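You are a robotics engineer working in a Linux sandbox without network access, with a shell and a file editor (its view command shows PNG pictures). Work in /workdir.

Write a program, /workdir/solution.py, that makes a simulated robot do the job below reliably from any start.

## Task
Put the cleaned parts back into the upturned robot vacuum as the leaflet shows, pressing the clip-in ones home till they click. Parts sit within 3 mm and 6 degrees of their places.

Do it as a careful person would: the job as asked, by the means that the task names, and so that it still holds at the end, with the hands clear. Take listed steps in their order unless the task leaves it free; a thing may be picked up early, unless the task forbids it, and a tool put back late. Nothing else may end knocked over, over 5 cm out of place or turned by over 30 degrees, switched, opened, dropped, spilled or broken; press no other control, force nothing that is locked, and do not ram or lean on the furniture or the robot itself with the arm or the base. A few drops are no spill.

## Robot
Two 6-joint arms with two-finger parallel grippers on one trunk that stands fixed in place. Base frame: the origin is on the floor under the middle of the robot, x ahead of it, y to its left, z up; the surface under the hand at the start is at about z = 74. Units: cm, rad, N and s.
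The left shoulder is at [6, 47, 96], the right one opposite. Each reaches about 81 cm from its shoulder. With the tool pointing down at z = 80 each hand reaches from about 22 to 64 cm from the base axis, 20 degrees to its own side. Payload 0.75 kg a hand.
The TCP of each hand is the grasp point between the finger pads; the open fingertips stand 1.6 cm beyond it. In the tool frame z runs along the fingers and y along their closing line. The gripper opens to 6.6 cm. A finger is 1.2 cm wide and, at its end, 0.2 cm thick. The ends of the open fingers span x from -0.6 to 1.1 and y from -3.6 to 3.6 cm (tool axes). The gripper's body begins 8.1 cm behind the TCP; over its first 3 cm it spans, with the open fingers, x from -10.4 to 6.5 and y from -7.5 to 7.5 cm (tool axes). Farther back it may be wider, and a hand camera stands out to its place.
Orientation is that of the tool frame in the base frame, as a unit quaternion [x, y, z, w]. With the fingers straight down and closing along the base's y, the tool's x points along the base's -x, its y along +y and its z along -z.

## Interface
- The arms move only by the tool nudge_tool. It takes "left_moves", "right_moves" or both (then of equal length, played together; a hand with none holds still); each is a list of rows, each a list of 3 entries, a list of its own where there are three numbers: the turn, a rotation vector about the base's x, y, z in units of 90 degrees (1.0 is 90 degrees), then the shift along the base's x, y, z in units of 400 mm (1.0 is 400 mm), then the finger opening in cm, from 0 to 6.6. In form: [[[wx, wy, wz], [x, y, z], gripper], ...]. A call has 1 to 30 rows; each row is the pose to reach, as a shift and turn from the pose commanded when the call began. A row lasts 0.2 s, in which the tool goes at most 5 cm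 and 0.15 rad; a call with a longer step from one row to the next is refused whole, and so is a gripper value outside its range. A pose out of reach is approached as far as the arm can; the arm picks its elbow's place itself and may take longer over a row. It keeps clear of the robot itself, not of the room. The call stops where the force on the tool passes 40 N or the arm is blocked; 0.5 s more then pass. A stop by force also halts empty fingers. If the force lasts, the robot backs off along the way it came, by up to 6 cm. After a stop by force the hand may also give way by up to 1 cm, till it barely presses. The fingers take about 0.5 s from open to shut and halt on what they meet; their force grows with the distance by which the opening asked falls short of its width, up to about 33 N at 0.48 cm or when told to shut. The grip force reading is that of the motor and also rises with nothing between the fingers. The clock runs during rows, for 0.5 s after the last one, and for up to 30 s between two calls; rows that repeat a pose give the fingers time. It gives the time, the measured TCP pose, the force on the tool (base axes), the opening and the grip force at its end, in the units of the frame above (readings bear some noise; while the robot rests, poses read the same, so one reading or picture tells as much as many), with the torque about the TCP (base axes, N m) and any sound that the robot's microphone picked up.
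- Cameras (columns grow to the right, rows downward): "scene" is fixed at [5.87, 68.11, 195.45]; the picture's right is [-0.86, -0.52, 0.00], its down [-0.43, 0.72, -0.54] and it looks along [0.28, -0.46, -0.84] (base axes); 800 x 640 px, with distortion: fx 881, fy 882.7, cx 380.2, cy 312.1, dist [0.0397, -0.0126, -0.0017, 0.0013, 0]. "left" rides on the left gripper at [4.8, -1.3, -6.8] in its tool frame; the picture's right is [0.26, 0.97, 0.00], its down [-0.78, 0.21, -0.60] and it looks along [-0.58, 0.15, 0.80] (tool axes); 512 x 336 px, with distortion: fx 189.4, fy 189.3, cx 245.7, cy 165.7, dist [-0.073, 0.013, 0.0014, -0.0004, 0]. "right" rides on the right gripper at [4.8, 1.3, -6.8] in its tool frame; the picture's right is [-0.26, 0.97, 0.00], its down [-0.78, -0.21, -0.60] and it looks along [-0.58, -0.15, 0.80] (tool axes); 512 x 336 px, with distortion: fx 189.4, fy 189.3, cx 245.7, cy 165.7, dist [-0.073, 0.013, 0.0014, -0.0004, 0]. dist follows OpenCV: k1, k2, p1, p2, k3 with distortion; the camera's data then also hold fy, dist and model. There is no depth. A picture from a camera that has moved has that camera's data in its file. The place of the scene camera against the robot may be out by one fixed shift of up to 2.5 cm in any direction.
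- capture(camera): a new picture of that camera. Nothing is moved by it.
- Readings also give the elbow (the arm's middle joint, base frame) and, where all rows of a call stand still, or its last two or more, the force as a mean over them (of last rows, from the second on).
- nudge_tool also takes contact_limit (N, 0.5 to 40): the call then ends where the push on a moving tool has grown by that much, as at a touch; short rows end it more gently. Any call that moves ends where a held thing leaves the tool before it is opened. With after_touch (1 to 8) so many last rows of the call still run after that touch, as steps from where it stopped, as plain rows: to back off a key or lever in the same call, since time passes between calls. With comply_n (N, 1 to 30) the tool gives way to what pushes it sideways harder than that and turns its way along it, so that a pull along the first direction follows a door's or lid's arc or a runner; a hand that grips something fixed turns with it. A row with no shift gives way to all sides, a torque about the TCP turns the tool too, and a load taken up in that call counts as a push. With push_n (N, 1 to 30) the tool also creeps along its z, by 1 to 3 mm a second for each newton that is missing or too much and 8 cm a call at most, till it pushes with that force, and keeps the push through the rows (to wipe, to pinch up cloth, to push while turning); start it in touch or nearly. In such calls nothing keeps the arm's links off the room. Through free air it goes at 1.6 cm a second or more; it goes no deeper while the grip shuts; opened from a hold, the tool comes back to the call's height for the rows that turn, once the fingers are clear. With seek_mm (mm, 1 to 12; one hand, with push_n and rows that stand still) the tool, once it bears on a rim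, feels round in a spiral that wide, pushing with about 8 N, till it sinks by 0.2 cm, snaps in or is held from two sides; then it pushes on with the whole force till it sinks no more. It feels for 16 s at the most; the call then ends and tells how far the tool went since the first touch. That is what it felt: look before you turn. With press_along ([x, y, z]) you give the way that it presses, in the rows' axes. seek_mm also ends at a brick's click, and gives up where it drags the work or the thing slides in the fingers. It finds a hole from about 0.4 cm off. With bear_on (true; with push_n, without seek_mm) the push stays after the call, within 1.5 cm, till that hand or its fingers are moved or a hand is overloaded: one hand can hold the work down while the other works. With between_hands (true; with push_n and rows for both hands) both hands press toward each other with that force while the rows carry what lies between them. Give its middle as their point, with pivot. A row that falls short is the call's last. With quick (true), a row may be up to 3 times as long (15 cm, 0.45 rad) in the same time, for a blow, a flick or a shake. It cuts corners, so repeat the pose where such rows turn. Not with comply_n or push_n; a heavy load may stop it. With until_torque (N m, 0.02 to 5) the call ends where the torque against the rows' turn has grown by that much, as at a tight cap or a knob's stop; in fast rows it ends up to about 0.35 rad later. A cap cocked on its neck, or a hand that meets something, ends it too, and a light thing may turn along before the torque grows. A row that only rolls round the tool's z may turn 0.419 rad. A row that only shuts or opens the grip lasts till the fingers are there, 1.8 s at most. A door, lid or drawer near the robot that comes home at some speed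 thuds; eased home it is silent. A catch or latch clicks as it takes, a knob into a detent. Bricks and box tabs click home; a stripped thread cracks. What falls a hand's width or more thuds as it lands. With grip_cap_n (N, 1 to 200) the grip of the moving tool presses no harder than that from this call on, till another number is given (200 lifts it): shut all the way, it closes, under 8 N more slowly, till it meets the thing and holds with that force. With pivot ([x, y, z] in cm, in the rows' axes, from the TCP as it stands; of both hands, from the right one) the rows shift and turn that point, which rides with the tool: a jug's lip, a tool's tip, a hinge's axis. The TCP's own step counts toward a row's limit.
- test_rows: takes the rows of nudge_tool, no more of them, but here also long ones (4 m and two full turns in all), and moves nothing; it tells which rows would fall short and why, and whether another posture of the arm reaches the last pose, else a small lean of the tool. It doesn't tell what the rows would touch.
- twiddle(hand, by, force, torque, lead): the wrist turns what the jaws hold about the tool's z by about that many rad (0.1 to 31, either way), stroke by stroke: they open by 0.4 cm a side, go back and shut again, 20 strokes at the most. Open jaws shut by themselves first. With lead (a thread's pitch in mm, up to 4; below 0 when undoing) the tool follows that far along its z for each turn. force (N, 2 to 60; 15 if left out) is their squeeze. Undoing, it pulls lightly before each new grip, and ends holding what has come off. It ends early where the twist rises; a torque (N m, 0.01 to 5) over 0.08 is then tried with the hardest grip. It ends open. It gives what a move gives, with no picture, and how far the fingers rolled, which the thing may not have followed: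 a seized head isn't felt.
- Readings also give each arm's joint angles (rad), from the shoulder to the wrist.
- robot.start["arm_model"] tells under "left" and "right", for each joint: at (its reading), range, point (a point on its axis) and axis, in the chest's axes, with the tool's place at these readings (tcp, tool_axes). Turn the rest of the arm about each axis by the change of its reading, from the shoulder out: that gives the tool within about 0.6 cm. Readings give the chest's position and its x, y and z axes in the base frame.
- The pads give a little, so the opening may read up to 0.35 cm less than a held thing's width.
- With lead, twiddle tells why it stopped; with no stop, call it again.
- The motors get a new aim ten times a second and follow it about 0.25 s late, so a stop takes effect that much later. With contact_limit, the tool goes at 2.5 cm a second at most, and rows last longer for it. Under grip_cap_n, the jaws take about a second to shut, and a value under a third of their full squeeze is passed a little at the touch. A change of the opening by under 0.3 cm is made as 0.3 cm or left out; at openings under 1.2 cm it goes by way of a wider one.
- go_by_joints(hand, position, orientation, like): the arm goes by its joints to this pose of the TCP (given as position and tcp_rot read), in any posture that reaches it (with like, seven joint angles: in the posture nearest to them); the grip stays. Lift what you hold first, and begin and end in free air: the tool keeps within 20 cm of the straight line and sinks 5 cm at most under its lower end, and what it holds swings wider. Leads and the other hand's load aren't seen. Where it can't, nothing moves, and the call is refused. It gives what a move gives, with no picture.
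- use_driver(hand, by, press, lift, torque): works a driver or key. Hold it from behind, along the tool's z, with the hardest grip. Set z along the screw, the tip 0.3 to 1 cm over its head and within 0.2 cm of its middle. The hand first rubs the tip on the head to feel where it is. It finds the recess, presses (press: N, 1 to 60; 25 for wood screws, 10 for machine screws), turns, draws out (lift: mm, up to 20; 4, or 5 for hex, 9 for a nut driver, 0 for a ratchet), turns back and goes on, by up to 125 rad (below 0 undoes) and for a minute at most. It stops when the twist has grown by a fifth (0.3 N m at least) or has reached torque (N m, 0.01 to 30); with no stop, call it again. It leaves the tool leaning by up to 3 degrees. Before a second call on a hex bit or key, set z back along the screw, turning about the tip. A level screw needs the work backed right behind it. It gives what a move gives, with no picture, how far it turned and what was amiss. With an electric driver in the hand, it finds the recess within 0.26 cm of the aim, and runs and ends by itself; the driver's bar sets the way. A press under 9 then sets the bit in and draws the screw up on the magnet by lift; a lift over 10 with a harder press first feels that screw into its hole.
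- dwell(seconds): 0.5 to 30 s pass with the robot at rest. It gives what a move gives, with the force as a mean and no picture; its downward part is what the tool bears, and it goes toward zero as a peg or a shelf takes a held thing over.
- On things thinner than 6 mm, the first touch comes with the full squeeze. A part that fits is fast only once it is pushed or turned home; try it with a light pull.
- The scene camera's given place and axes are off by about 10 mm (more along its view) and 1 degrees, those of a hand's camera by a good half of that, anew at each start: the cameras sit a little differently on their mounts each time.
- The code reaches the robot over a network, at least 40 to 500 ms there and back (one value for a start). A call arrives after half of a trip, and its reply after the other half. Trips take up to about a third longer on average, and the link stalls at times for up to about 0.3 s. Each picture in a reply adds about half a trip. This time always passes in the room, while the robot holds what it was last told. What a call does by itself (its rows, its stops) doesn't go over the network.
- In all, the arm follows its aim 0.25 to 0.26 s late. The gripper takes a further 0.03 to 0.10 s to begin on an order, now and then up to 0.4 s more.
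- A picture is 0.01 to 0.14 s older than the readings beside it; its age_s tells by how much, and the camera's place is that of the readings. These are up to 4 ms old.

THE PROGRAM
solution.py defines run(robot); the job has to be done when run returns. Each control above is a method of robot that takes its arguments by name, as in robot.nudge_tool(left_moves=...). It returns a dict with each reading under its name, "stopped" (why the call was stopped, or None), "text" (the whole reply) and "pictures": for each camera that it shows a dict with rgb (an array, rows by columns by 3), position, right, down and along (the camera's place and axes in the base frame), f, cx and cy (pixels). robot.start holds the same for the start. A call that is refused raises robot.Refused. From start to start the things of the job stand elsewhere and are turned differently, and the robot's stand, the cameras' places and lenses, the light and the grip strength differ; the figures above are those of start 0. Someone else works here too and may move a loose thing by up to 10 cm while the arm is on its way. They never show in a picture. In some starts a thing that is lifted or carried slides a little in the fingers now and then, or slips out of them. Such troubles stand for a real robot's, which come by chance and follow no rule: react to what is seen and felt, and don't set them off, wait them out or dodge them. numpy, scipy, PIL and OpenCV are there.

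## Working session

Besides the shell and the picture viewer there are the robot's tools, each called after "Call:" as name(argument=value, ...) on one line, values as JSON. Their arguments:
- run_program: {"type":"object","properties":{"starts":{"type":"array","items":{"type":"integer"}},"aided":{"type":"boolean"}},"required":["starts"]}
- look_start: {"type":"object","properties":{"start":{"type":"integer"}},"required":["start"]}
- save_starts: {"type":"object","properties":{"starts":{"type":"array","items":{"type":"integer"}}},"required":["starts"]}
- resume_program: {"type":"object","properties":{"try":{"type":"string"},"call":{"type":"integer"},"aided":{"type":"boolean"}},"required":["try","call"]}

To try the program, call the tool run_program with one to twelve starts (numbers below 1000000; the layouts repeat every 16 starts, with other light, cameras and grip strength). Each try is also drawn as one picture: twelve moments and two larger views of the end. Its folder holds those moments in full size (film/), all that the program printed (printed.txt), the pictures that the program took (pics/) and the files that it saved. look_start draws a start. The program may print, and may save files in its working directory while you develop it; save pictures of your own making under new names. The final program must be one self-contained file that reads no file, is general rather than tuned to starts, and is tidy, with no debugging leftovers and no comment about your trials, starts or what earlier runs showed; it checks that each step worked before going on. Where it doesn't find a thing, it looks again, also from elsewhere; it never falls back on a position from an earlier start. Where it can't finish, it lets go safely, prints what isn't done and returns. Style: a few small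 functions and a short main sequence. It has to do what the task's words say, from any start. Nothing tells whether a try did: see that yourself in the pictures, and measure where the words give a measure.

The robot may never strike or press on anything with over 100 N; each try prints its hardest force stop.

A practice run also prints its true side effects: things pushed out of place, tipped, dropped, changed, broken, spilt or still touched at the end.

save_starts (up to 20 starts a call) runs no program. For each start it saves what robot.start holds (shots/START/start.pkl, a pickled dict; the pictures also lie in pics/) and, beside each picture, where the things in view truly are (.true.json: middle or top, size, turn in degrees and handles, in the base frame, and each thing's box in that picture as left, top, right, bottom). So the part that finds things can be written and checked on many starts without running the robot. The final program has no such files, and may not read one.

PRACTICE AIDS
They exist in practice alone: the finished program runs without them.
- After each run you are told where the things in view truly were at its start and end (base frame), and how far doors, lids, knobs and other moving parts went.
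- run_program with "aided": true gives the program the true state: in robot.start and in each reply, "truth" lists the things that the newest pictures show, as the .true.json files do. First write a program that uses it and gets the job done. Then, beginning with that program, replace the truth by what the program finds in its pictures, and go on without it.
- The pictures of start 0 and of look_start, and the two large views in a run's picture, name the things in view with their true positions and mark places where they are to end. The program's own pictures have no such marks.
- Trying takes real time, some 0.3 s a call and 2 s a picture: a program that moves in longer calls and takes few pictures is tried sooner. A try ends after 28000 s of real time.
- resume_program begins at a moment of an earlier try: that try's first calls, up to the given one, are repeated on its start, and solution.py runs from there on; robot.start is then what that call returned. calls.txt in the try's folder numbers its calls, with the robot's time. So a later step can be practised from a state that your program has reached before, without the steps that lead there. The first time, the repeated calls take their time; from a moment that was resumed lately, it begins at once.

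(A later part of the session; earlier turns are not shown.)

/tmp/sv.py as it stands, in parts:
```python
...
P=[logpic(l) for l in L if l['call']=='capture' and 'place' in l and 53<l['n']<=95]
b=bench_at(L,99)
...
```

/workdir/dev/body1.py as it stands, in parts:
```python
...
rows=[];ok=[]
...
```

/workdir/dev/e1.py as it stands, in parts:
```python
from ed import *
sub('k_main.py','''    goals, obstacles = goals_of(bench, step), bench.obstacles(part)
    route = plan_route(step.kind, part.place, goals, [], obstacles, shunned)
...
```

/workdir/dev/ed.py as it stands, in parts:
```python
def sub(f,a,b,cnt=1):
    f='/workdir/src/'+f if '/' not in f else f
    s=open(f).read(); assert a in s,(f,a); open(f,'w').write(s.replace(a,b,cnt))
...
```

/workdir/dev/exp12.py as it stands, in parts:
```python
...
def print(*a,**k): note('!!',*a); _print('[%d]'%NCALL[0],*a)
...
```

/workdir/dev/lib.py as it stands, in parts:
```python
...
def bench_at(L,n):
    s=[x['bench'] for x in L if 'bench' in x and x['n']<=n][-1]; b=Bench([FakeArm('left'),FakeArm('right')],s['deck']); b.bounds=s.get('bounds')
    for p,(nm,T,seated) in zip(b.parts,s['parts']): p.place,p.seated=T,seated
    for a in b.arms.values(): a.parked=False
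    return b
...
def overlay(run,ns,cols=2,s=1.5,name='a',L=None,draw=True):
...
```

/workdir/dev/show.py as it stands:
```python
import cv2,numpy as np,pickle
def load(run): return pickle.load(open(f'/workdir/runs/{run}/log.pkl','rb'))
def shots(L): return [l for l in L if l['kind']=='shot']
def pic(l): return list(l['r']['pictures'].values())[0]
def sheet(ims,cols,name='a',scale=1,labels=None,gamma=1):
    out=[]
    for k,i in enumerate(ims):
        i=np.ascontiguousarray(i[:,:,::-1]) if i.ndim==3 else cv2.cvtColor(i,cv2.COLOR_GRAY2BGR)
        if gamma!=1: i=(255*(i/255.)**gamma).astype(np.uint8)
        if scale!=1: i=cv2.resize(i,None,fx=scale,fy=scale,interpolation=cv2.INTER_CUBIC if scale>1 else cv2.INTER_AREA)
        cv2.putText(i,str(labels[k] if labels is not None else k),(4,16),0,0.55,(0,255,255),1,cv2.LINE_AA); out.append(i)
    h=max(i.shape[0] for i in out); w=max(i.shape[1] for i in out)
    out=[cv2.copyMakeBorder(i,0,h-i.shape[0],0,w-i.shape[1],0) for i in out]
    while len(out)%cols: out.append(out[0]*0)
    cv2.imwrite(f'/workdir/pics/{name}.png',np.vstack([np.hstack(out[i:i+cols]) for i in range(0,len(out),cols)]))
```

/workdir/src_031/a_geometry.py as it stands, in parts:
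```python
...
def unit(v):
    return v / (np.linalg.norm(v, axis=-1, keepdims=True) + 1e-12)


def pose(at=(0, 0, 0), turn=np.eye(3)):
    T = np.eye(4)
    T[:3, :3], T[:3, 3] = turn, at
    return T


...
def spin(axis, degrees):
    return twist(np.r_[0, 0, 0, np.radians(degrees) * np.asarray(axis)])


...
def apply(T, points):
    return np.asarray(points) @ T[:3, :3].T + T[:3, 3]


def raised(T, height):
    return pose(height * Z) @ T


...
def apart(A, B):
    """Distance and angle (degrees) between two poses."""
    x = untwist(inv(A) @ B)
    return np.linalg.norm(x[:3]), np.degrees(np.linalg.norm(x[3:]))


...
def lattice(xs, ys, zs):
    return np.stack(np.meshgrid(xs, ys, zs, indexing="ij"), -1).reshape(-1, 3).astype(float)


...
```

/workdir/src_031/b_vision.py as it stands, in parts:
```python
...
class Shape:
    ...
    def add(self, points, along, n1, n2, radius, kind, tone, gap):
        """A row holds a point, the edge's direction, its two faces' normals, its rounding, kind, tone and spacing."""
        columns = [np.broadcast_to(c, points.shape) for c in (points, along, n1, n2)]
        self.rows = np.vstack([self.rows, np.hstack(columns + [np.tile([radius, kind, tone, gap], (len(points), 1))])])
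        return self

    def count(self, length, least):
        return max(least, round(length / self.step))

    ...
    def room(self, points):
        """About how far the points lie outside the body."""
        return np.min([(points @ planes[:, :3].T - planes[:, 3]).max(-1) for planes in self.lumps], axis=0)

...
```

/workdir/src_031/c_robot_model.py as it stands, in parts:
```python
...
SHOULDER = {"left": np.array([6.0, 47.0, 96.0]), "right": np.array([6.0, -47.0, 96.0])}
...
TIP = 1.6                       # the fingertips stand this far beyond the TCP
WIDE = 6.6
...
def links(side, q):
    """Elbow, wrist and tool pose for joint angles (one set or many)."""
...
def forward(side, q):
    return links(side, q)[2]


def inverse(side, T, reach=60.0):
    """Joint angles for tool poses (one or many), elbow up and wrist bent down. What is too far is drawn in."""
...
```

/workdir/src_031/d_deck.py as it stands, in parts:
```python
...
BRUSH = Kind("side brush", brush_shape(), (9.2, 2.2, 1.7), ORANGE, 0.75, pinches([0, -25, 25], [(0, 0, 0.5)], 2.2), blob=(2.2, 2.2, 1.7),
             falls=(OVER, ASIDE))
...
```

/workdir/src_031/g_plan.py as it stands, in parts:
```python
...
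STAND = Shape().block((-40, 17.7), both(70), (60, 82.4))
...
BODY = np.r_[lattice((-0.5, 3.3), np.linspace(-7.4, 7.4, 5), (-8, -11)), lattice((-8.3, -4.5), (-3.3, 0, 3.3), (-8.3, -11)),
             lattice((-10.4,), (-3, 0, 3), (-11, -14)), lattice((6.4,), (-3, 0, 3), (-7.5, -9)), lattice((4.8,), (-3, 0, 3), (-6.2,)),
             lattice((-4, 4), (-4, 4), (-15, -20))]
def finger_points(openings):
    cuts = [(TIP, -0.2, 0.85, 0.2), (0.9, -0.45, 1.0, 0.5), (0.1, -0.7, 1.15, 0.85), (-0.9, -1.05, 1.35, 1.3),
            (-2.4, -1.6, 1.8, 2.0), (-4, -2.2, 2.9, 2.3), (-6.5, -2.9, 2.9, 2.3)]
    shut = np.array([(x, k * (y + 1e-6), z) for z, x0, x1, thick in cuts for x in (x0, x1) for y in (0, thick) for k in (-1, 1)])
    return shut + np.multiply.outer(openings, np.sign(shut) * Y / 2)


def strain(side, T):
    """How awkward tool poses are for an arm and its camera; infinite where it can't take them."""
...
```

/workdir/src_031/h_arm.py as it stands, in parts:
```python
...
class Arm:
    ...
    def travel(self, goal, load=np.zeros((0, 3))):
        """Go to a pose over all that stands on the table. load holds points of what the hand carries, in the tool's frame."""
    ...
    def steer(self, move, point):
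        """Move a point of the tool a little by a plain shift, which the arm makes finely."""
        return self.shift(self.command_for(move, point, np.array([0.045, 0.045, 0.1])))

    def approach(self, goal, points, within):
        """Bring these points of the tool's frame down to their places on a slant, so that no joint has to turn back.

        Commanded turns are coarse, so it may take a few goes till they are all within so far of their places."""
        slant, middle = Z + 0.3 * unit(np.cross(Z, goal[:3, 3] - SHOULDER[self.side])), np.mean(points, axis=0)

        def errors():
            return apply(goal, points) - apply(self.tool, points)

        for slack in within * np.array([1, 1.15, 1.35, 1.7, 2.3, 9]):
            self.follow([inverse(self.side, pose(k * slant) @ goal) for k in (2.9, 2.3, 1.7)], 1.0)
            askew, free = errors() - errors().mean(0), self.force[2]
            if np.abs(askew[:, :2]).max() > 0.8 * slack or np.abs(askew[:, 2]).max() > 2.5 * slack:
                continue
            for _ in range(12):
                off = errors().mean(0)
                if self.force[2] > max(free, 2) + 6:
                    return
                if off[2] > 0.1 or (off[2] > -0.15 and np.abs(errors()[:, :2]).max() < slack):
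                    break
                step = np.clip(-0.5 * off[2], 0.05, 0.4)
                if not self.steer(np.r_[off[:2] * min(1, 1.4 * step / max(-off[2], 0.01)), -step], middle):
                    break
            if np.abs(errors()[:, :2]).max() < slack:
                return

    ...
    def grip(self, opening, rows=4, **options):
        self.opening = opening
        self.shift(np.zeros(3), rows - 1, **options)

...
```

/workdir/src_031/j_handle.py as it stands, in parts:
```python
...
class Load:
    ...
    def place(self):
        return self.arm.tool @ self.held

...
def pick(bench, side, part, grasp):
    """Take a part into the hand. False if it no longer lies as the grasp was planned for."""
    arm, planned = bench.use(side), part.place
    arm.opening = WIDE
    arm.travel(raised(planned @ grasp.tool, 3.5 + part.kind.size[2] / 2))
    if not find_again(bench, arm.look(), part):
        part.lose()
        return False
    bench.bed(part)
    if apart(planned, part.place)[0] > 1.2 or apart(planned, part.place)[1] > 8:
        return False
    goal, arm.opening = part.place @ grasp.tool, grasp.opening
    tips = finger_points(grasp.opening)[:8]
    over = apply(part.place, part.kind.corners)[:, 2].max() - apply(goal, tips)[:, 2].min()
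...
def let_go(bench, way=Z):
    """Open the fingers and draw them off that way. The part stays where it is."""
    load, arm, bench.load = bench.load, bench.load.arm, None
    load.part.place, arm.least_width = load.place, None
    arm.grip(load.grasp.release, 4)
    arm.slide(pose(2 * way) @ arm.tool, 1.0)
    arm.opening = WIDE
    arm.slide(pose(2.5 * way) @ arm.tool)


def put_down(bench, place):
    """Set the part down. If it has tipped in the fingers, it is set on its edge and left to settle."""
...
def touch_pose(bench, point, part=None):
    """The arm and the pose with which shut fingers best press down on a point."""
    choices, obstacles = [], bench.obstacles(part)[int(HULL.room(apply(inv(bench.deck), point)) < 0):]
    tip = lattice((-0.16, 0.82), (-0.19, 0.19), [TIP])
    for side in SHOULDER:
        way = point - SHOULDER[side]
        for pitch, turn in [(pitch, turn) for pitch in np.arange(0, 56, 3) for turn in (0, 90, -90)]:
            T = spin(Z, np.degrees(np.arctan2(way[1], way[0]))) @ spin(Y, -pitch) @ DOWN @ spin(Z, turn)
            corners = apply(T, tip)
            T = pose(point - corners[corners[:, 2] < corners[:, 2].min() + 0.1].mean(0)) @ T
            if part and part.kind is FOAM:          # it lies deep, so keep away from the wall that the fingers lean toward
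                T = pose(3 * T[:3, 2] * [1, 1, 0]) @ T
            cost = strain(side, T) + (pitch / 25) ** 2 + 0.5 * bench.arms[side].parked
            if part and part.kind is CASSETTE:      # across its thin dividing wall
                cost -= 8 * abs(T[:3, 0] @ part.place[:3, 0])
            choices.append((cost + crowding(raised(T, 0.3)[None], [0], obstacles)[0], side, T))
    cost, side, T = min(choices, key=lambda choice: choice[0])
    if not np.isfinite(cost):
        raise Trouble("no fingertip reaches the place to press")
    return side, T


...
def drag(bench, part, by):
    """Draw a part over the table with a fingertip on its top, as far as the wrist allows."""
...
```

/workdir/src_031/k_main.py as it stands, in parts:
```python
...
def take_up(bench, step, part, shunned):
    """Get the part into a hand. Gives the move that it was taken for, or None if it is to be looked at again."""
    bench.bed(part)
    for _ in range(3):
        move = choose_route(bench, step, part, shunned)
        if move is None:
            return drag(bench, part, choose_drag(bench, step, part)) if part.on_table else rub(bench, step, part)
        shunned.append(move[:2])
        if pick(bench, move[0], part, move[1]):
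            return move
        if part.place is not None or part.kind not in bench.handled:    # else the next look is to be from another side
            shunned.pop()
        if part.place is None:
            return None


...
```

```bash
cd /workdir/dev; cat > /tmp/v157.py <<'E'
from lib import *
L=load('031_start157')
overlay('031_start157',[705,715,735,756],cols=2,s=1.6,L=L)
for l in L:
    if 712<=l['n']<=720 and l['call']=='nudge_tool':
        r=l['r']; print(l['n'],len(l['args']['right_moves']),np.array(l['args']['right_moves'][-1][1])*40,l['args']['right_moves'][-1][2],'w',r['right_gripper_width'],'tip',apply(l['tool'],TIP*Z),r['right_ft_force'],r.get('heard'))
print([l['r']['text'] for l in L if l['n']==717][0])
E
PYTHONPATH=.:$PYTHONPATH python3 /tmp/v157.py
```

```text
712 2 [-0.038 -0.039 -0.584] 0.0 w 4.48 tip [ 55.217 -15.198  81.593] [0.7, 1.5, 2.3] None
713 2 [-0.149  0.315 -0.153] 0.0 w 4.48 tip [ 55.228 -15.198  81.574] [0.6, -0.6, 5.2] None
714 2 [-0.074  0.142 -0.256] 0.0 w 4.48 tip [ 55.264 -15.161  81.324] [0.7, -0.5, 4.4] None
716 4 [0. 0. 0.] 6.3999999999999995 w 4.55 tip [ 55.245 -15.15   81.304] [-3.2, -2.0, 4.8] None
717 5 [0.464 0.244 3.189] 6.3999999999999995 w 4.58 tip [ 55.131 -15.3    81.959] [3.0, 0.2, -5.2] pop
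718 3 [ 0.001 -0.028  2.5  ] 6.6 w 4.58 tip [ 55.17  -15.143  84.596] [0.7, -0.1, -3.8] None
719 15 [-0.199  0.525 -0.832] 0.0 w 4.48 tip [ 55.537 -14.595  85.861] [1.3, 0.8, 2.5] None
720 6 [-0.175  0.029 -3.231] 0.0 w 4.48 tip [ 55.061 -13.961  83.042] [1.7, 1.9, 7.7] None
t: 1212.7
left_position: [32.11, 48.33, 100.95]
left_tcp_rot: [0.031, 0.998, 0.008, -0.051]
left_ft_force: [0.1, -0.2, 0.5]
left_torque: [0.02, -0.02, 0.01]
left_gripper_width: 6.58
left_gripper_force: 0.1
left_joint angles: [-0.033, -0.239, 0.0, 2.002, -0.023, 1.48, -0.094]
left_elbow: [4.71, 46.98, 126.6]
right_position: [54.28, -15.27, 83.16]
right_tcp_rot: [0.741, 0.664, 0.064, -0.079]
right_ft_force: [3.0, 0.2, -5.2]
right_torque: [0.02, -0.17, 0.06]
right_gripper_width: 4.58
right_gripper_force: 0.0
right_joint angles: [0.52, 0.878, 0.0, 0.96, 0.194, 1.218, 2.14]
right_elbow: [29.31, -33.7, 110.6]
right joints allow a turn about the tool's z of: [0.873, -5.061]
chest position: [-0.0, 0.01, 95.99]
chest axes: [[1.0, 0.0, 0.0], [0.0, 1.0, 0.0], [0.0, 0.0, 1.0]]
heard: pop
```

View /workdir/pics/a.png

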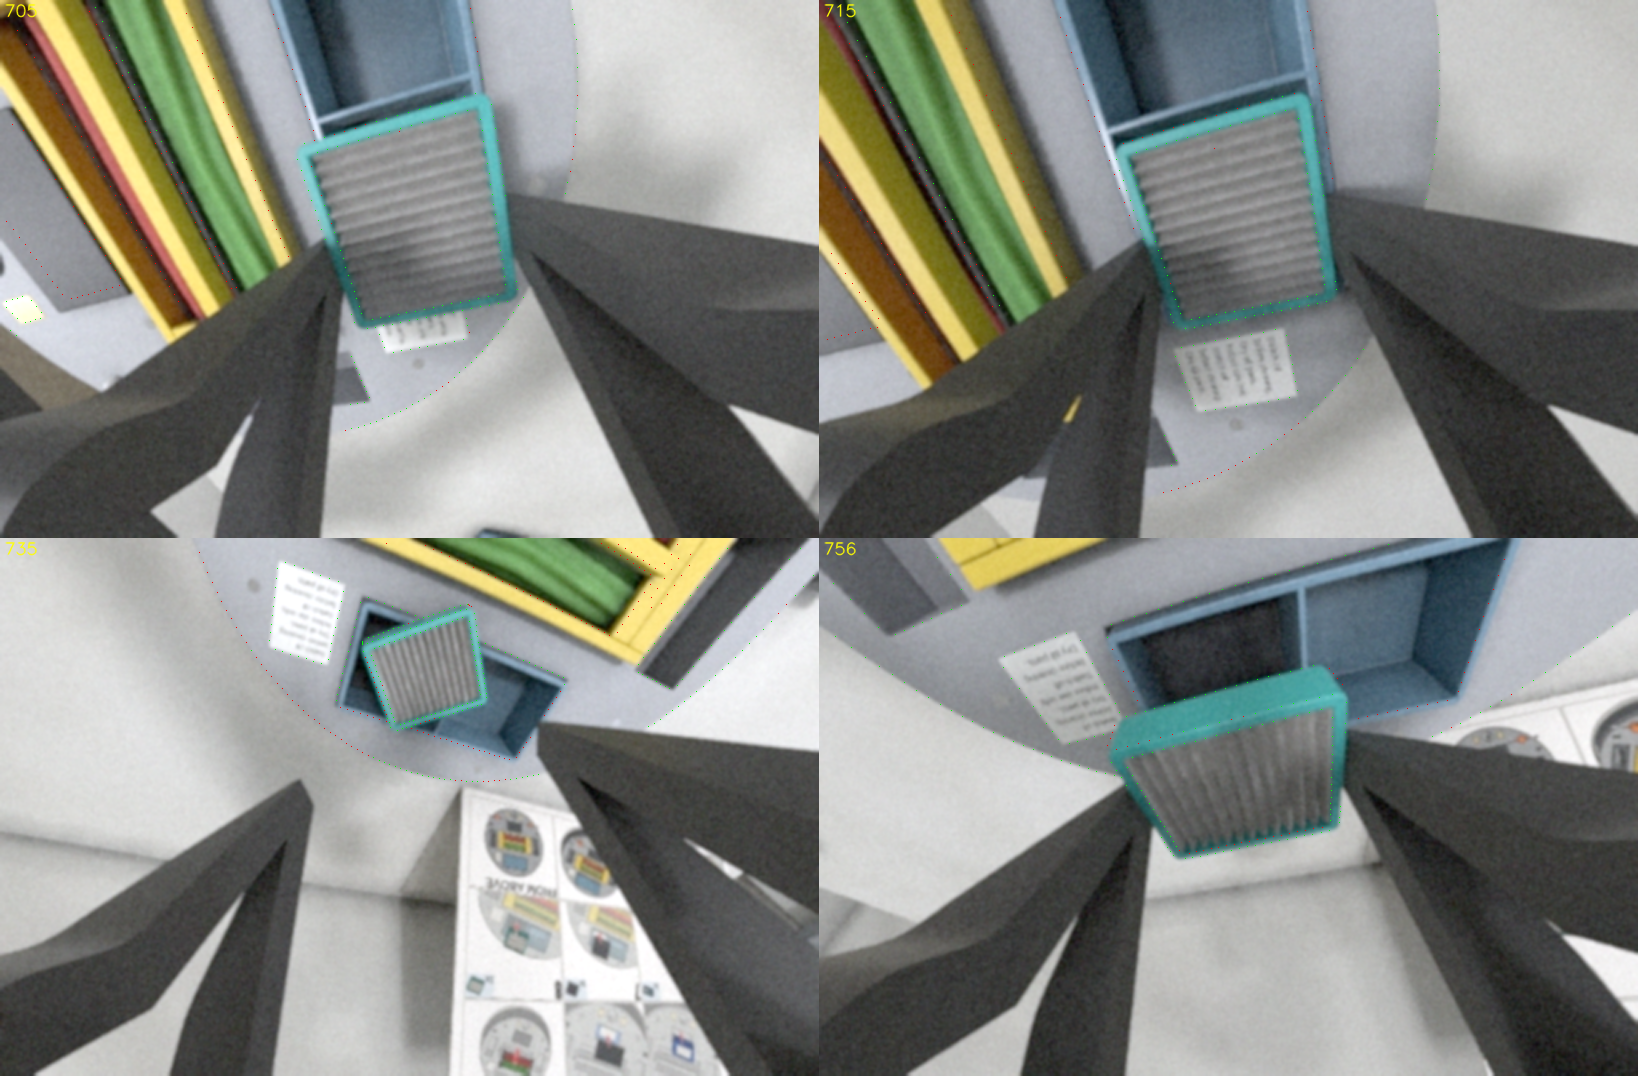

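```bash
cd /workdir/dev; cat > /tmp/scan.py <<'E'
from lib import *
import collections
ev=[]; ok=[]
for d in sorted(glob.glob('/workdir/runs/0*/log.pkl')):
    run=d.split('/')[-2]
    try: L=load(run)
    except Exception as e: continue
    prev={}
    for l in L:
        if l['call']!='nudge_tool' or 'tool' not in l: continue
        s=l['side']; r=l['r']; rows=l['args'].get(s+'_moves')
        if not rows: continue
        g=rows[-1][2]; w=r[s+'_gripper_width']
        if run>='020' and prev.get(s)==0 and g>1 and np.abs(rows[-1][1]).max()<1e-6 and w<g-0.3: print(run,l['n'],'asked %.2f got %.2f'%(g,w),'tip',apply(l['tool'],TIP*Z).round(1))
        prev[s]=g
        txt=str([v for k,v in r.items() if 'out of reach' in k])
        q=np.delete(r[s+'_joint angles'],2)
        if "robot's body" in txt: ev.append((run,l['n'],s,q,g,txt,l['q']))
        elif txt=='[]' and not r.get('stopped'): ok.append((run,l['n'],s,q,g,l['q']))
pickle.dump((ev,ok),open('/tmp/body2.pkl','wb'))
print(len(ev),len(ok),collections.Counter(e[0] for e in ev))
E
PYTHONPATH=.:$PYTHONPATH python3 /tmp/scan.py; cat body1.py | head -40; ls /workdir/runs/031_start154/film
```

```text
from lib import *
rows=[];ok=[]
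for run in [r.split('/')[-1] for r in sorted(glob.glob('../runs/01[456]_*'))]:
    try: L=load(run)
    except Exception as e: print(run,e); continue
    for l in L:
        if l['call']!='nudge_tool' or 'q' not in l: continue
        k=[v for k,v in l['r'].items() if 'reach' in k]
        T=forward(l['side'],l['q']); w=l['r'][l['side']+'_gripper_width']
        if k and 'body' in k[0]: rows.append((run,l['n'],l['side'],l['q'],w,k[0]))
        elif not k and T[0,3]<36: ok.append((run,l['n'],l['side'],l['q'],w))
    del L
pickle.dump((rows,ok),open('body.pkl','wb'))
last=None
for run,n,side,q,w,k in rows:
    T=forward(side,q)
    if last is not None and apart(T,last)[0]<1.5 and apart(T,last)[1]<5: continue
    last=T; P=apply(T,np.r_[BODY,finger_points(w)]); r=STAND.room(P); i=r.argmin()
    print(run,n,side,'tcp',T[:3,3].round(1),'x',T[:3,0].round(2),'z',T[:3,2].round(2),'q',q.round(2),'w',w,'room %.1f'%r[i],P[i].round(1),np.r_[BODY,finger_points(w)][i].round(1),k.split(';')[-1])
00_0s.png
01_57s.png
02_103s.png
03_169s.png
04_237s.png
05_367s.png
06_508s.png
07_738s.png
08_863s.png
09_1065s.png
10_1243s.png
11_1531s.png
Traceback (most recent call last):
  File "/tmp/scan.py", line 10, in <module>
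    if l['call']!='nudge_tool' or 'tool' not in l: continue
       ~^^^^^^^^
KeyError: 'call'
```

View /workdir/runs/031_start154/film.png

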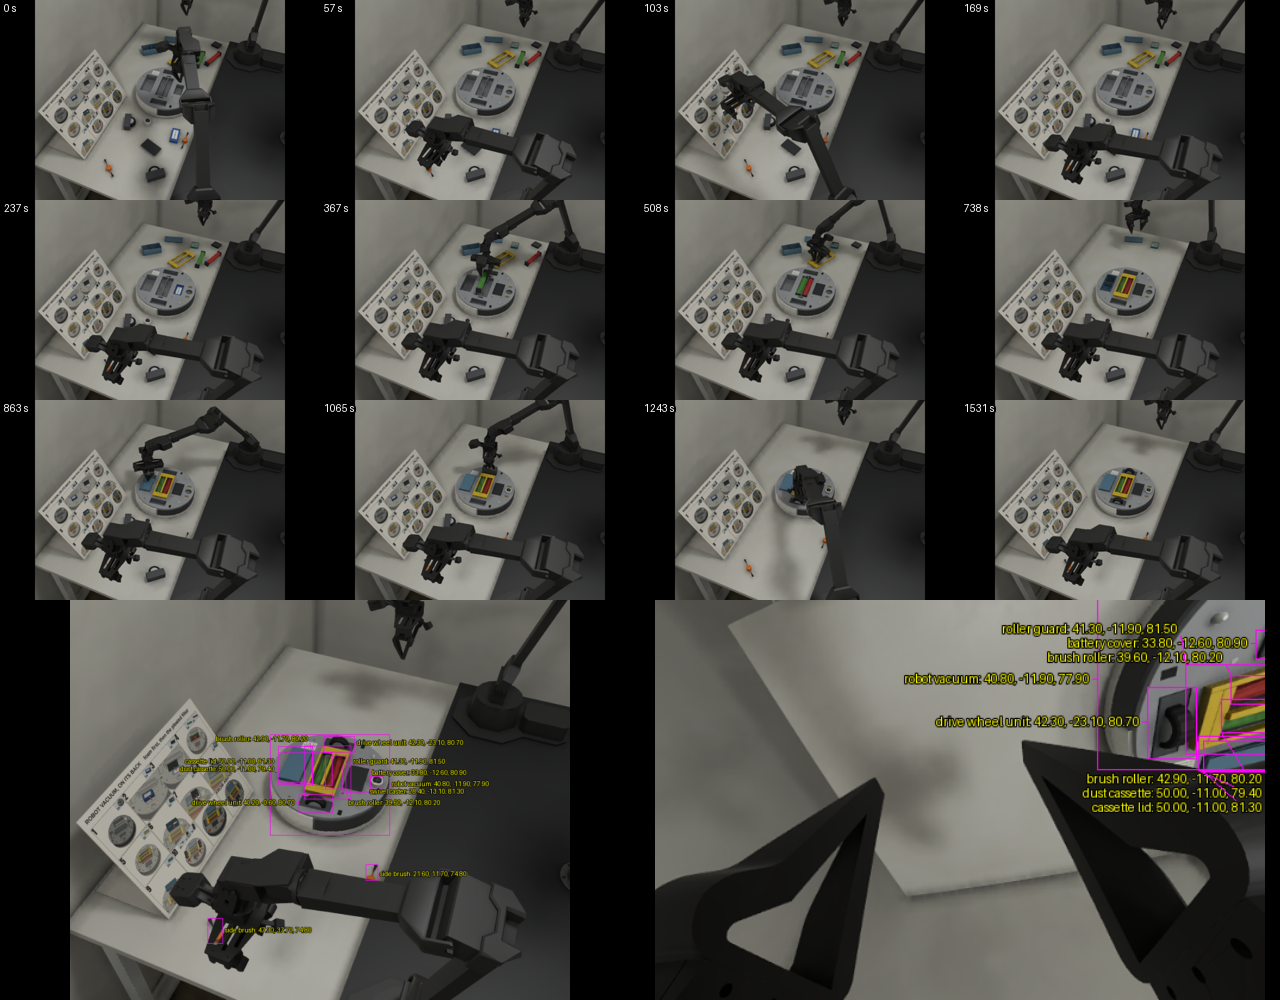

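```bash
cd /workdir/dev; sed -i "s/if l\['call'\]!='nudge_tool' or/if not isinstance(l,dict) or l.get('call')!='nudge_tool' or 'q' not in l or/" /tmp/scan.py; time PYTHONPATH=.:$PYTHONPATH python3 /tmp/scan.py
```

```text
024_start1 1114 asked 6.40 got 4.62 tip [ 55.6 -11.5  81.5]
025_start7 658 asked 6.40 got 4.54 tip [ 54.3 -10.   81.4]
030_start141 624 asked 6.40 got 4.62 tip [ 55.5 -14.7  81.5]
030_start142 626 asked 6.60 got 5.05 tip [55.  -6.2 81.3]
030_start144 559 asked 6.40 got 4.61 tip [52.3 -4.3 81.7]
030_start145 590 asked 6.40 got 4.58 tip [ 55.6 -11.3  81.5]
030_start146 632 asked 6.40 got 4.62 tip [53.1 -4.9 81.4]
030_start148 665 asked 6.40 got 4.62 tip [ 59.  -13.9  81.6]
031_start148 601 asked 6.40 got 4.62 tip [ 58.3 -14.1  81.6]
031_start157 716 asked 6.40 got 4.55 tip [ 55.2 -15.2  81.3]
031_start157 785 asked 6.60 got 5.14 tip [ 55.5 -14.6  81.6]
031_start164 599 asked 6.40 got 4.63 tip [ 58.4 -13.7  81.4]
031_start164 647 asked 6.40 got 4.62 tip [ 58.4 -13.5  81.4]
031_start165 497 asked 6.40 got 4.62 tip [54.7 -7.5 81.5]
295 85991 Counter({'016_start6': 139, '016_start3': 86, '031_start154': 31, '020_start102': 16, '030_start147': 10, '030_start150': 7, '014_start3': 2, '017_start10': 1, '024_start10': 1, '025_start10': 1, '031_start155': 1})
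real	0m13.865s
user	0m9.472s
sys	0m1.614s
```

```bash
cd /workdir/dev; cat > /tmp/b2.py <<'E'
from lib import *
ev,ok=pickle.load(open('/tmp/body2.pkl','rb'))
last=None
for run,n,side,q0,w,k,q in ev:
    T=forward(side,q)
    if last is not None and apart(T,last)[0]<1.5 and apart(T,last)[1]<5: continue
    last=T; A=np.r_[BODY,finger_points(w)]; P=apply(T,A); r=STAND.room(P); i=r.argmin(); kn,c,_=links(side,q)
    print(run,n,side[0],'tcp',T[:3,3].round(1),'x',T[:3,0].round(2),'z',T[:3,2].round(2),'w %.1f'%w,'room %.1f'%r[i],P[i].round(1),A[i].round(1),'wrist',c.round(0),k.split(';')[-1][9:16])
R=[]
for run,n,side,q0,w,q in ok:
    T=forward(side,q)
    if T[0,3]>34: continue
    A=np.r_[BODY,finger_points(w)]; P=apply(T,A); r=STAND.room(P); i=r.argmin(); R.append((r[i],run,n,side[0],T,P[i],A[i],w))
R.sort(key=lambda x:x[0]); seen=set(); print(len(R))
for r,run,n,s,T,p,a,w in R:
    if (run,n//25) in seen: continue
    seen.add((run,n//25)); print('OK',run,n,s,'tcp',T[:3,3].round(1),'x',T[:3,0].round(2),'z',T[:3,2].round(2),'w %.1f'%w,'room %.1f'%r,p.round(1),a.round(1))
    if len(seen)>30: break
E
PYTHONPATH=.:$PYTHONPATH python3 /tmp/b2.py
```

```text
014_start3 272 r tcp [ 22.8 -34.4  81.8] x [-0.1   0.97 -0.22] z [-0.   -0.22 -0.98] w 4.4 room 1.4 [ 18.5 -32.6  83.8] [ 1.8 -4.2 -2.4] wrist [ 23. -30. 101.]  0.6 cm
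014_start3 285 r tcp [ 22.9 -34.1  77.5] x [-0.1   0.97 -0.22] z [-0.   -0.22 -0.98] w 4.4 room 0.5 [ 18.2 -30.9  80.9] [ 2.9 -4.5 -4. ] wrist [ 23. -30.  97.]  0.5 cm
016_start3 315 r tcp [ 22.9 -34.   82. ] x [-0.09  0.97 -0.21] z [ 0.   -0.21 -0.98] w 6.6 room 0.5 [ 18.2 -32.9  82.7] [ 1.4 -4.6 -0.9] wrist [ 23. -30. 102.]  0.4 cm
016_start3 324 r tcp [ 23.2 -39.2  81.5] x [ 0.09 -0.9   0.43] z [ 0.03 -0.43 -0.9 ] w 4.4 room 1.1 [ 18.8 -37.1  83. ] [-1.6  4.2 -2.4] wrist [ 22. -31.  99.]  0.4 cm
016_start3 336 r tcp [ 23.4 -39.9  77.8] x [ 0.09 -0.9   0.43] z [ 0.04 -0.43 -0.9 ] w 4.4 room 0.7 [ 18.4 -35.   82.5] [-2.9  4.5 -6.5] wrist [ 23. -31.  96.]  0.7 cm
016_start3 348 r tcp [ 22.8 -34.2  81.6] x [-0.1   0.97 -0.21] z [ 0.   -0.21 -0.98] w 4.4 room 1.3 [ 18.4 -32.3  83.7] [ 1.8 -4.2 -2.4] wrist [ 23. -30. 101.]  0.5 cm
016_start3 362 r tcp [ 22.9 -34.2  77.1] x [-0.1   0.97 -0.21] z [ 0.   -0.21 -0.98] w 4.4 room 0.5 [ 18.2 -30.9  80.5] [ 2.9 -4.5 -4. ] wrist [ 23. -30.  97.]  0.4 cm
016_start3 891 r tcp [22.   7.4 79.1] x [ 0.74 -0.65 -0.18] z [-0.14  0.11 -0.98] w 4.9 room 0.5 [18.2  4.8 81.8] [-1.6  4.5 -2.4] wrist [25.  5. 99.]  0.3 cm
016_start3 913 r tcp [21.7  7.1 79.2] x [0.95 0.31 0.08] z [ 0.08  0.02 -1.  ] w 4.9 room 0.6 [17.8 10.8 83. ] [-2.2 -4.8 -4. ] wrist [20.  7. 99.]  0.5 cm
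016_start3 1309 l tcp [34.1 -4.4 88.7] x [ 0.33 -0.02  0.95] z [ 0.94 -0.02 -0.33] w 0.0 room 1.0 [17.4 -7.  83.4] [-10.4   3.  -14. ] wrist [15. -4. 95.]  0.5 cm
016_start3 1590 l tcp [33.3 -4.6 86.8] x [ 0.59 -0.03  0.81] z [ 0.81 -0.   -0.59] w 0.0 room 2.4 [18.2 -7.3 84.8] [-10.4   3.  -11. ] wrist [17. -5. 99.]  0.4 cm
016_start6 109 l tcp [23.9 40.8 77.4] x [0.12 0.92 0.37] z [ 0.04  0.37 -0.93] w 5.6 room 0.6 [18.3 36.3 82.4] [-2.9 -5.1 -6.5] wrist [23. 33. 96.]  0.4 cm
016_start6 130 l tcp [23.7 40.1 77.2] x [-0.11 -0.95 -0.28] z [ 0.03  0.28 -0.96] w 5.6 room 0.5 [18.2 36.1 82.6] [ 2.9  5.1 -6.5] wrist [23. 35. 96.]  0.3 cm
016_start6 145 l tcp [23.7 42.6 80.8] x [-0.1  -0.9   0.43] z [-0.08 -0.43 -0.9 ] w 5.6 room 1.5 [19.  42.6 83.9] [ 1.8  4.8 -2.4] wrist [25. 51. 99.]  0.3 cm
016_start6 229 l tcp [23.8 42.7 79. ] x [-0.1  -0.9   0.43] z [-0.07 -0.43 -0.9 ] w 5.6 room 1.3 [19.  42.7 82. ] [ 1.8  4.8 -2.4] wrist [25. 51. 97.]  0.8 cm
016_start6 262 l tcp [23.9 40.7 77.5] x [0.12 0.92 0.37] z [ 0.03  0.37 -0.93] w 5.6 room 0.6 [18.3 36.3 82.5] [-2.9 -5.1 -6.5] wrist [23. 33. 96.]  0.3 cm
016_start6 275 l tcp [23.8 43.2 79.8] x [ 0.12  0.93 -0.35] z [-0.06 -0.35 -0.94] w 5.6 room 1.3 [19.  43.2 82.7] [-1.6 -4.8 -2.4] wrist [25. 50. 98.]  0.3 cm
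016_start6 324 l tcp [23.9 40.  77. ] x [-0.12 -0.95 -0.29] z [ 0.01  0.29 -0.96] w 5.6 room 0.7 [18.4 35.9 82.5] [ 2.9  5.1 -6.5] wrist [24. 34. 96.]  0.6 cm
016_start6 500 r tcp [ 23.2 -26.4  77. ] x [-0.1  -0.94  0.33] z [-0.09 -0.32 -0.94] w 4.4 room 1.1 [ 18.8 -27.3  82. ] [ 2.9  4.5 -4. ] wrist [ 25. -20.  96.]  0.3 cm
016_start6 537 r tcp [ 22.2 -17.8  81.5] x [-0.22 -0.91  0.35] z [-0.15 -0.32 -0.93] w 4.4 room 1.0 [ 18.7 -17.9  83.1] [ 1.4  3.5 -0.9] wrist [ 25. -11. 100.]  0.8 cm
016_start6 551 r tcp [ 22.7 -17.5  77. ] x [-0.22 -0.92  0.34] z [-0.14 -0.31 -0.94] w 4.4 room 0.6 [ 18.3 -17.8  82. ] [ 2.9  4.5 -4. ] wrist [ 25. -11.  96.]  0.4 cm
016_start6 557 r tcp [ 23.2 -15.   81.2] x [-0.26 -0.95 -0.18] z [ 0.03  0.18 -0.98] w 4.4 room 0.9 [ 18.6 -16.   83.3] [ 1.8  4.2 -2.4] wrist [ 23. -19. 101.]  0.7 cm
017_start10 889 l tcp [21.5 11.  84.2] x [-0.4   0.92 -0.02] z [ 0.03 -0.   -1.  ] w 0.0 room 2.6 [20.3 11.8 84. ] [ 1.2 -0.9  0.1] wrist [ 21.  11. 104.]  1.9 cm
020_start102 109 l tcp [23.9 40.8 77.5] x [0.12 0.92 0.37] z [ 0.04  0.36 -0.93] w 5.6 room 0.6 [18.3 36.4 82.5] [-2.9 -5.1 -6.5] wrist [23. 34. 96.]  0.8 cm
020_start102 122 l tcp [24.  42.3 79.7] x [-0.11 -0.97 -0.2 ] z [ 0.01  0.2  -0.98] w 5.6 room 0.9 [18.6 39.2 83.1] [ 2.9  5.1 -4. ] wrist [24. 38. 99.]  0.4 cm
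020_start102 307 r tcp [ 22.7 -26.3  81.5] x [-0.12 -0.99 -0.02] z [-0.02  0.02 -1.  ] w 4.4 room 1.4 [ 19.1 -27.3  82.4] [ 1.4  3.5 -0.9] wrist [ 23. -27. 101.]  0.7 cm
024_start10 1584 l tcp [21.8 11.3 83.9] x [-0.4   0.92 -0.02] z [ 0.04 -0.   -1.  ] w 0.0 room 2.3 [20.  12.  84.7] [ 1.4 -1.3 -0.9] wrist [ 21.  11. 104.]  1.7 cm
030_start147 271 r tcp [ 23.3 -39.5  81.5] x [ 0.09 -0.96  0.27] z [ 0.02 -0.27 -0.96] w 4.4 room 1.2 [ 18.9 -37.7  83.4] [-1.6  4.2 -2.4] wrist [ 23. -34. 101.]  0.3 cm
030_start147 285 r tcp [ 23.5 -40.   77.1] x [ 0.1  -0.96  0.27] z [ 0.02 -0.27 -0.96] w 4.4 room 0.9 [ 18.6 -36.   82.6] [-2.9  4.5 -6.5] wrist [ 23. -35.  96.]  0.4 cm
030_start147 296 r tcp [ 22.9 -34.   81.7] x [-0.1   0.97 -0.2 ] z [ 0.01 -0.2  -0.98] w 4.4 room 1.3 [ 18.5 -32.2  83.7] [ 1.8 -4.2 -2.4] wrist [ 23. -30. 101.]  0.7 cm
030_start147 310 r tcp [ 22.9 -34.2  77.1] x [-0.1   0.98 -0.2 ] z [ 0.02 -0.19 -0.98] w 4.4 room 0.4 [ 18.1 -31.1  80.5] [ 2.9 -4.5 -4. ] wrist [ 23. -30.  97.]  0.3 cm
030_start150 110 l tcp [23.9 40.8 77.4] x [0.11 0.93 0.36] z [ 0.03  0.36 -0.93] w 5.6 room 0.6 [18.3 36.4 82.5] [-2.9 -5.1 -6.5] wrist [23. 34. 96.]  0.3 cm
030_start150 124 l tcp [24.  42.  79.6] x [-0.12 -0.97 -0.19] z [ 0.01  0.19 -0.98] w 5.6 room 0.9 [18.6 39.  83. ] [ 2.9  5.1 -4. ] wrist [24. 38. 99.]  0.4 cm
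030_start150 290 r tcp [ 22.7 -26.1  81.4] x [-0.12 -0.99 -0.  ] z [-0.02  0.01 -1.  ] w 4.4 room 1.4 [ 19.1 -27.   82.4] [ 1.4  3.5 -0.9] wrist [ 23. -26. 101.]  0.5 cm
031_start154 909 l tcp [21.4 11.2 80.8] x [0.91 0.4  0.01] z [ 0.01  0.01 -1.  ] w 0.0 room 1.4 [19.1 12.3 83.2] [-1.6 -2.  -2.4] wrist [ 21.  11. 101.]  1.0 cm
031_start154 914 l tcp [21.5 11.4 78.4] x [0.92 0.39 0.04] z [ 0.04 -0.   -1.  ] w 0.0 room 0.7 [18.4 12.7 82.3] [-2.2 -2.3 -4. ] wrist [21. 11. 98.]  0.5 cm
031_start154 950 r tcp [22.2 10.6 80.7] x [ 0.26 -0.77 -0.58] z [-0.28  0.52 -0.81] w 6.6 room 0.2 [17.9  9.2 82.4] [-1.   4.6 -0.9] wrist [28.  0. 97.]  0.7 cm
031_start154 1005 r tcp [21.8 10.6 82.3] x [ 0.25 -0.78 -0.57] z [-0.26  0.51 -0.82] w 6.6 room 0.3 [18.  10.1 82.1] [-0.4  3.8  0.9] wrist [27.  0. 99.]  2.3 cm
031_start155 284 r tcp [ 23.2 -29.8  81.1] x [-0.11  0.99 -0.08] z [ 0.02 -0.08 -1.  ] w 4.4 room 1.1 [ 18.8 -28.2  83.3] [ 1.8 -4.2 -2.4] wrist [ 23. -28. 101.]  0.6 cm
15132
OK 016_start3 373 r tcp [ 22.7 -34.4  77. ] x [-0.09  0.97 -0.22] z [-0.01 -0.22 -0.97] w 4.4 room 0.3 [ 18.  -31.1  80.4] [ 2.9 -4.5 -4. ]
OK 030_start147 316 r tcp [ 22.8 -34.3  76.6] x [-0.1   0.98 -0.2 ] z [ 0.01 -0.2  -0.98] w 4.4 room 0.3 [ 18.  -30.6  82.5] [ 2.9 -4.5 -6.5]
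OK 016_start6 138 l tcp [23.5 40.2 77.4] x [-0.11 -0.95 -0.28] z [ 0.02  0.28 -0.96] w 5.6 room 0.3 [18.  36.9 80.5] [ 2.9  5.1 -4. ]
OK 014_start3 286 r tcp [ 22.9 -34.2  77. ] x [-0.11  0.97 -0.22] z [-0.   -0.22 -0.98] w 4.4 room 0.4 [ 18.1 -31.   80.4] [ 2.9 -4.5 -4. ]
OK 016_start3 886 r tcp [21.8  7.4 80.1] x [ 0.74 -0.65 -0.18] z [-0.15  0.1  -0.98] w 4.9 room 0.4 [18.   4.9 82.8] [-1.6  4.5 -2.4]
OK 016_start6 114 l tcp [23.7 41.  77.8] x [0.11 0.92 0.38] z [ 0.03  0.38 -0.93] w 5.6 room 0.4 [18.1 36.4 82.8] [-2.9 -5.1 -6.5]
OK 016_start3 346 r tcp [ 22.8 -34.1  81.7] x [-0.1   0.97 -0.21] z [ 0.   -0.21 -0.98] w 6.6 room 0.4 [ 18.1 -33.1  82.4] [ 1.4 -4.6 -0.9]
OK 016_start3 941 r tcp [22.7  6.6 76.6] x [-0.69  0.68  0.24] z [-0.19  0.15 -0.97] w 4.9 room 0.4 [18.1  4.6 81.3] [ 2.9 -4.8 -4. ]
OK 024_start10 1593 l tcp [21.5 11.1 77.1] x [-0.39  0.92 -0.02] z [ 0.04 -0.   -1.  ] w 0.0 room 0.5 [18.2 12.9 81. ] [ 2.9 -2.3 -4. ]
OK 020_start102 114 l tcp [23.8 40.9 77.8] x [0.11 0.92 0.37] z [ 0.03  0.37 -0.93] w 5.6 room 0.5 [18.2 36.5 82.9] [-2.9 -5.1 -6.5]
OK 016_start3 918 r tcp [21.8  6.8 79.1] x [0.95 0.31 0.08] z [ 0.08  0.01 -1.  ] w 4.9 room 0.5 [17.9 10.6 82.9] [-2.2 -4.8 -4. ]
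OK 016_start6 549 r tcp [ 22.6 -17.6  77.2] x [-0.22 -0.91  0.34] z [-0.14 -0.32 -0.94] w 4.4 room 0.5 [ 18.2 -17.8  82.2] [ 2.9  4.5 -4. ]
OK 014_start3 270 r tcp [ 22.9 -34.4  81.9] x [-0.1   0.97 -0.21] z [-0.   -0.21 -0.98] w 6.6 room 0.5 [ 18.2 -33.3  82.6] [ 1.4 -4.6 -0.9]
OK 017_start10 897 l tcp [21.6 11.1 77.1] x [-0.4   0.92 -0.01] z [ 0.03  0.   -1.  ] w 0.0 room 0.5 [18.2 12.8 81. ] [ 2.9 -2.3 -4. ]
OK 016_start6 267 l tcp [23.8 40.9 77.8] x [0.11 0.92 0.37] z [ 0.03  0.37 -0.93] w 5.6 room 0.5 [18.2 36.4 82.8] [-2.9 -5.1 -6.5]
OK 025_start10 1501 l tcp [21.6 11.2 77.3] x [-0.39  0.92 -0.02] z [ 0.04 -0.   -1.  ] w 0.0 room 0.5 [18.2 12.9 81.2] [ 2.9 -2.3 -4. ]
OK 030_start150 115 l tcp [23.7 41.  77.7] x [0.11 0.92 0.37] z [ 0.02  0.37 -0.93] w 5.6 room 0.5 [18.2 36.4 82.8] [-2.9 -5.1 -6.5]
OK 031_start154 935 l tcp [21.2 11.1 77.7] x [0.92 0.39 0.04] z [ 0.03  0.03 -1.  ] w 0.0 room 0.5 [18.2 12.3 81.6] [-2.2 -2.3 -4. ]
OK 025_start10 1499 l tcp [21.6 11.2 77.8] x [-0.39  0.92 -0.02] z [ 0.04 -0.   -1.  ] w 0.0 room 0.5 [18.2 13.  81.6] [ 2.9 -2.3 -4. ]
OK 016_start6 550 r tcp [ 22.6 -17.6  77.1] x [-0.22 -0.91  0.35] z [-0.14 -0.32 -0.94] w 4.4 room 0.5 [ 18.2 -17.8  82.1] [ 2.9  4.5 -4. ]
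OK 016_start6 317 l tcp [23.7 40.1 78.4] x [-0.11 -0.95 -0.29] z [ 0.02  0.29 -0.96] w 5.6 room 0.6 [18.3 36.8 81.5] [ 2.9  5.1 -4. ]
OK 030_start150 99 l tcp [23.8 41.  81.2] x [0.11 0.93 0.36] z [ 0.02  0.36 -0.93] w 6.6 room 0.6 [18.3 39.3 83. ] [-1.6 -5.3 -2.4]
OK 030_start147 298 r tcp [ 22.7 -34.2  80.7] x [-0.1   0.98 -0.19] z [ 0.02 -0.19 -0.98] w 4.4 room 0.6 [ 18.3 -32.4  82.7] [ 1.8 -4.2 -2.4]
OK 020_start102 309 r tcp [ 22.7 -26.8  80.4] x [-0.12 -0.99 -0.02] z [-0.02  0.02 -1.  ] w 4.4 room 0.6 [ 18.3 -28.1  82.9] [ 1.8  4.2 -2.4]
OK 031_start154 923 l tcp [21.4 11.7 78.6] x [0.92 0.39 0.03] z [ 0.03  0.01 -1.  ] w 0.0 room 0.6 [18.3 12.9 82.5] [-2.2 -2.3 -4. ]
OK 023_start3 314 r tcp [22.   6.3 81.5] x [ 0.63 -0.65 -0.43] z [-0.32  0.28 -0.9 ] w 6.6 room 0.7 [18.4  3.5 82.9] [-1.   4.6 -0.9]
OK 030_start150 292 r tcp [ 22.7 -26.7  80.2] x [-0.13 -0.99 -0.01] z [-0.02  0.01 -1.  ] w 4.4 room 0.7 [ 18.4 -28.   82.7] [ 1.8  4.2 -2.4]
OK 016_start6 248 l tcp [23.9 40.8 81.2] x [0.1  0.93 0.36] z [ 0.01  0.36 -0.93] w 6.6 room 0.7 [18.4 39.  83. ] [-1.6 -5.3 -2.4]
OK 020_start102 130 l tcp [23.8 42.2 79.6] x [-0.12 -0.97 -0.2 ] z [ 0.    0.2  -0.98] w 5.6 room 0.7 [18.4 39.2 83.1] [ 2.9  5.1 -4. ]
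OK 030_start150 127 l tcp [23.8 42.2 79.4] x [-0.12 -0.97 -0.2 ] z [-0.01  0.2  -0.98] w 5.6 room 0.7 [18.4 39.1 82.9] [ 2.9  5.1 -4. ]
OK 016_start3 966 r tcp [21.4  7.3 77.3] x [ 0.98 -0.19 -0.01] z [-0.01 -0.02 -1.  ] w 4.9 room 0.7 [18.4  3.1 81.4] [-2.2  4.8 -4. ]
```

```bash
cd /workdir/dev; python3 - <<'E'
from ed import *
sub('j_handle.py','''    tip = lattice((-0.16, 0.82), (-0.19, 0.19), [TIP])
''','''    tip, cramped = lattice((-0.16, 0.82), (-0.19, 0.19), [TIP]), STAND.room(point) < 6.5
''')
sub('j_handle.py','''for pitch in np.arange(0, 56, 3) for turn in (0, 90, -90)]:''','''for pitch in range(-18 * cramped, 56, 3) for turn in range(-90, 91, 30 if cramped else 90)]:''')
sub('j_handle.py','''    arm.opening = WIDE
    arm.travel(raised(planned @ grasp.tool, 3.5 + part.kind.size[2] / 2))
''','''    above, arm.opening = raised(planned @ grasp.tool, 3.5 + part.kind.size[2] / 2), WIDE
    arm.travel(pose(max(0, 1.5 - STAND.room(apply(above, finger_points(WIDE))).min()) * X) @ above)
''')
sub('j_handle.py','''    arm.grip(load.grasp.release, 4)
''','''    arm.grip(load.grasp.release, 4)
    for _ in range(4):
        if arm.width < load.grasp.release - 1:      # they are between walls, and would pull those up with them
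            arm.grip(0)
            arm.steer(0.2 * Z, TIP * Z)
            arm.grip(load.grasp.release, 4)
''')
sub('h_arm.py','''        slant, middle = Z + 0.3 * unit(np.cross(Z, goal[:3, 3] - SHOULDER[self.side])), np.mean(points, axis=0)
''','''        across, middle = unit(np.cross(Z, goal[:3, 3] - SHOULDER[self.side])), np.mean(points, axis=0)
        slant = Z + 0.3 * (-across if across[0] < 0 and STAND.room(goal[:3, 3]) < 7 else across)
''')
sub('k_main.py','''        if move is None:
            return drag(''','''        if move is None or (part.on_table and shunned.count(move[:2]) > 1):
            shunned.clear()
            return drag(''')
E
cat > /tmp/t154.py <<'E'
from lib import *
L=load('031_start154'); b=bench_at(L,908)
part=min((p for p in b.parts if p.kind is BRUSH),key=lambda p:p.place[0,3])
part.place=pose((21.46,11.61,73.9))@spin(Z,-90)
for p in [part.top, np.array([20.5,11,75.6]),np.array([21.5,-20,75.6]),np.array([23.7,-33.6,76.8]),np.array([23.9,41,76])]:
    t=time.time(); side,T=touch_pose(b,p,part); print(p,side,T[:3,0],T[:3,2],'room',STAND.room(apply(T,finger_points(0))).min(),STAND.room(apply(T,BODY)).min(),'strain',strain(side,T),inverse(side,T),time.time()-t)
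E
PYTHONPATH=.:$PYTHONPATH python3 /tmp/t154.py
```

```text
[21.46 11.61 75.6 ] left [0.116 0.984 0.135] [-0.063  0.143 -0.988] room 1.5945234764168958 1.848795550512257 strain 0.050624999999999816 [ 1.157  0.555  1.812 -0.     0.932 -0.525] 0.41182899475097656
[20.5 11.  75.6] left [0.151 0.963 0.224] [-0.097  0.24  -0.966] room 0.7703012216504632 1.3651860188189318 strain 0.14062499999999992 [ 1.186  0.622  1.699 -0.001  1.083 -0.525] 0.40952420234680176
[ 21.5 -20.   75.6] right [ 0.008 -0.991  0.135] [-0.078 -0.136 -0.988] room 1.9273546005372708 1.8105828091336633 strain 0.050624999999999816 [ 1.047  0.394  2.131 -0.001  0.774 -0.526] 0.4202089309692383
[ 23.7 -33.6  76.8] right [ 0.604 -0.797  0.   ] [-0.166 -0.125 -0.978] room 3.5993889031030974 4.083661247264672 strain 0.10753200905986499 [ 0.66   0.21   2.423  0.004  0.718 -1.562] 0.41255736351013184
[23.9 41.  76. ] left [-0.318 -0.948  0.   ] [-0.245  0.082 -0.966] room 4.651007207983351 3.7564589016928203 strain 0.5162691332862022 [ 0.31   0.207  2.506 -0.005  0.69   1.562] 0.40636467933654785
```

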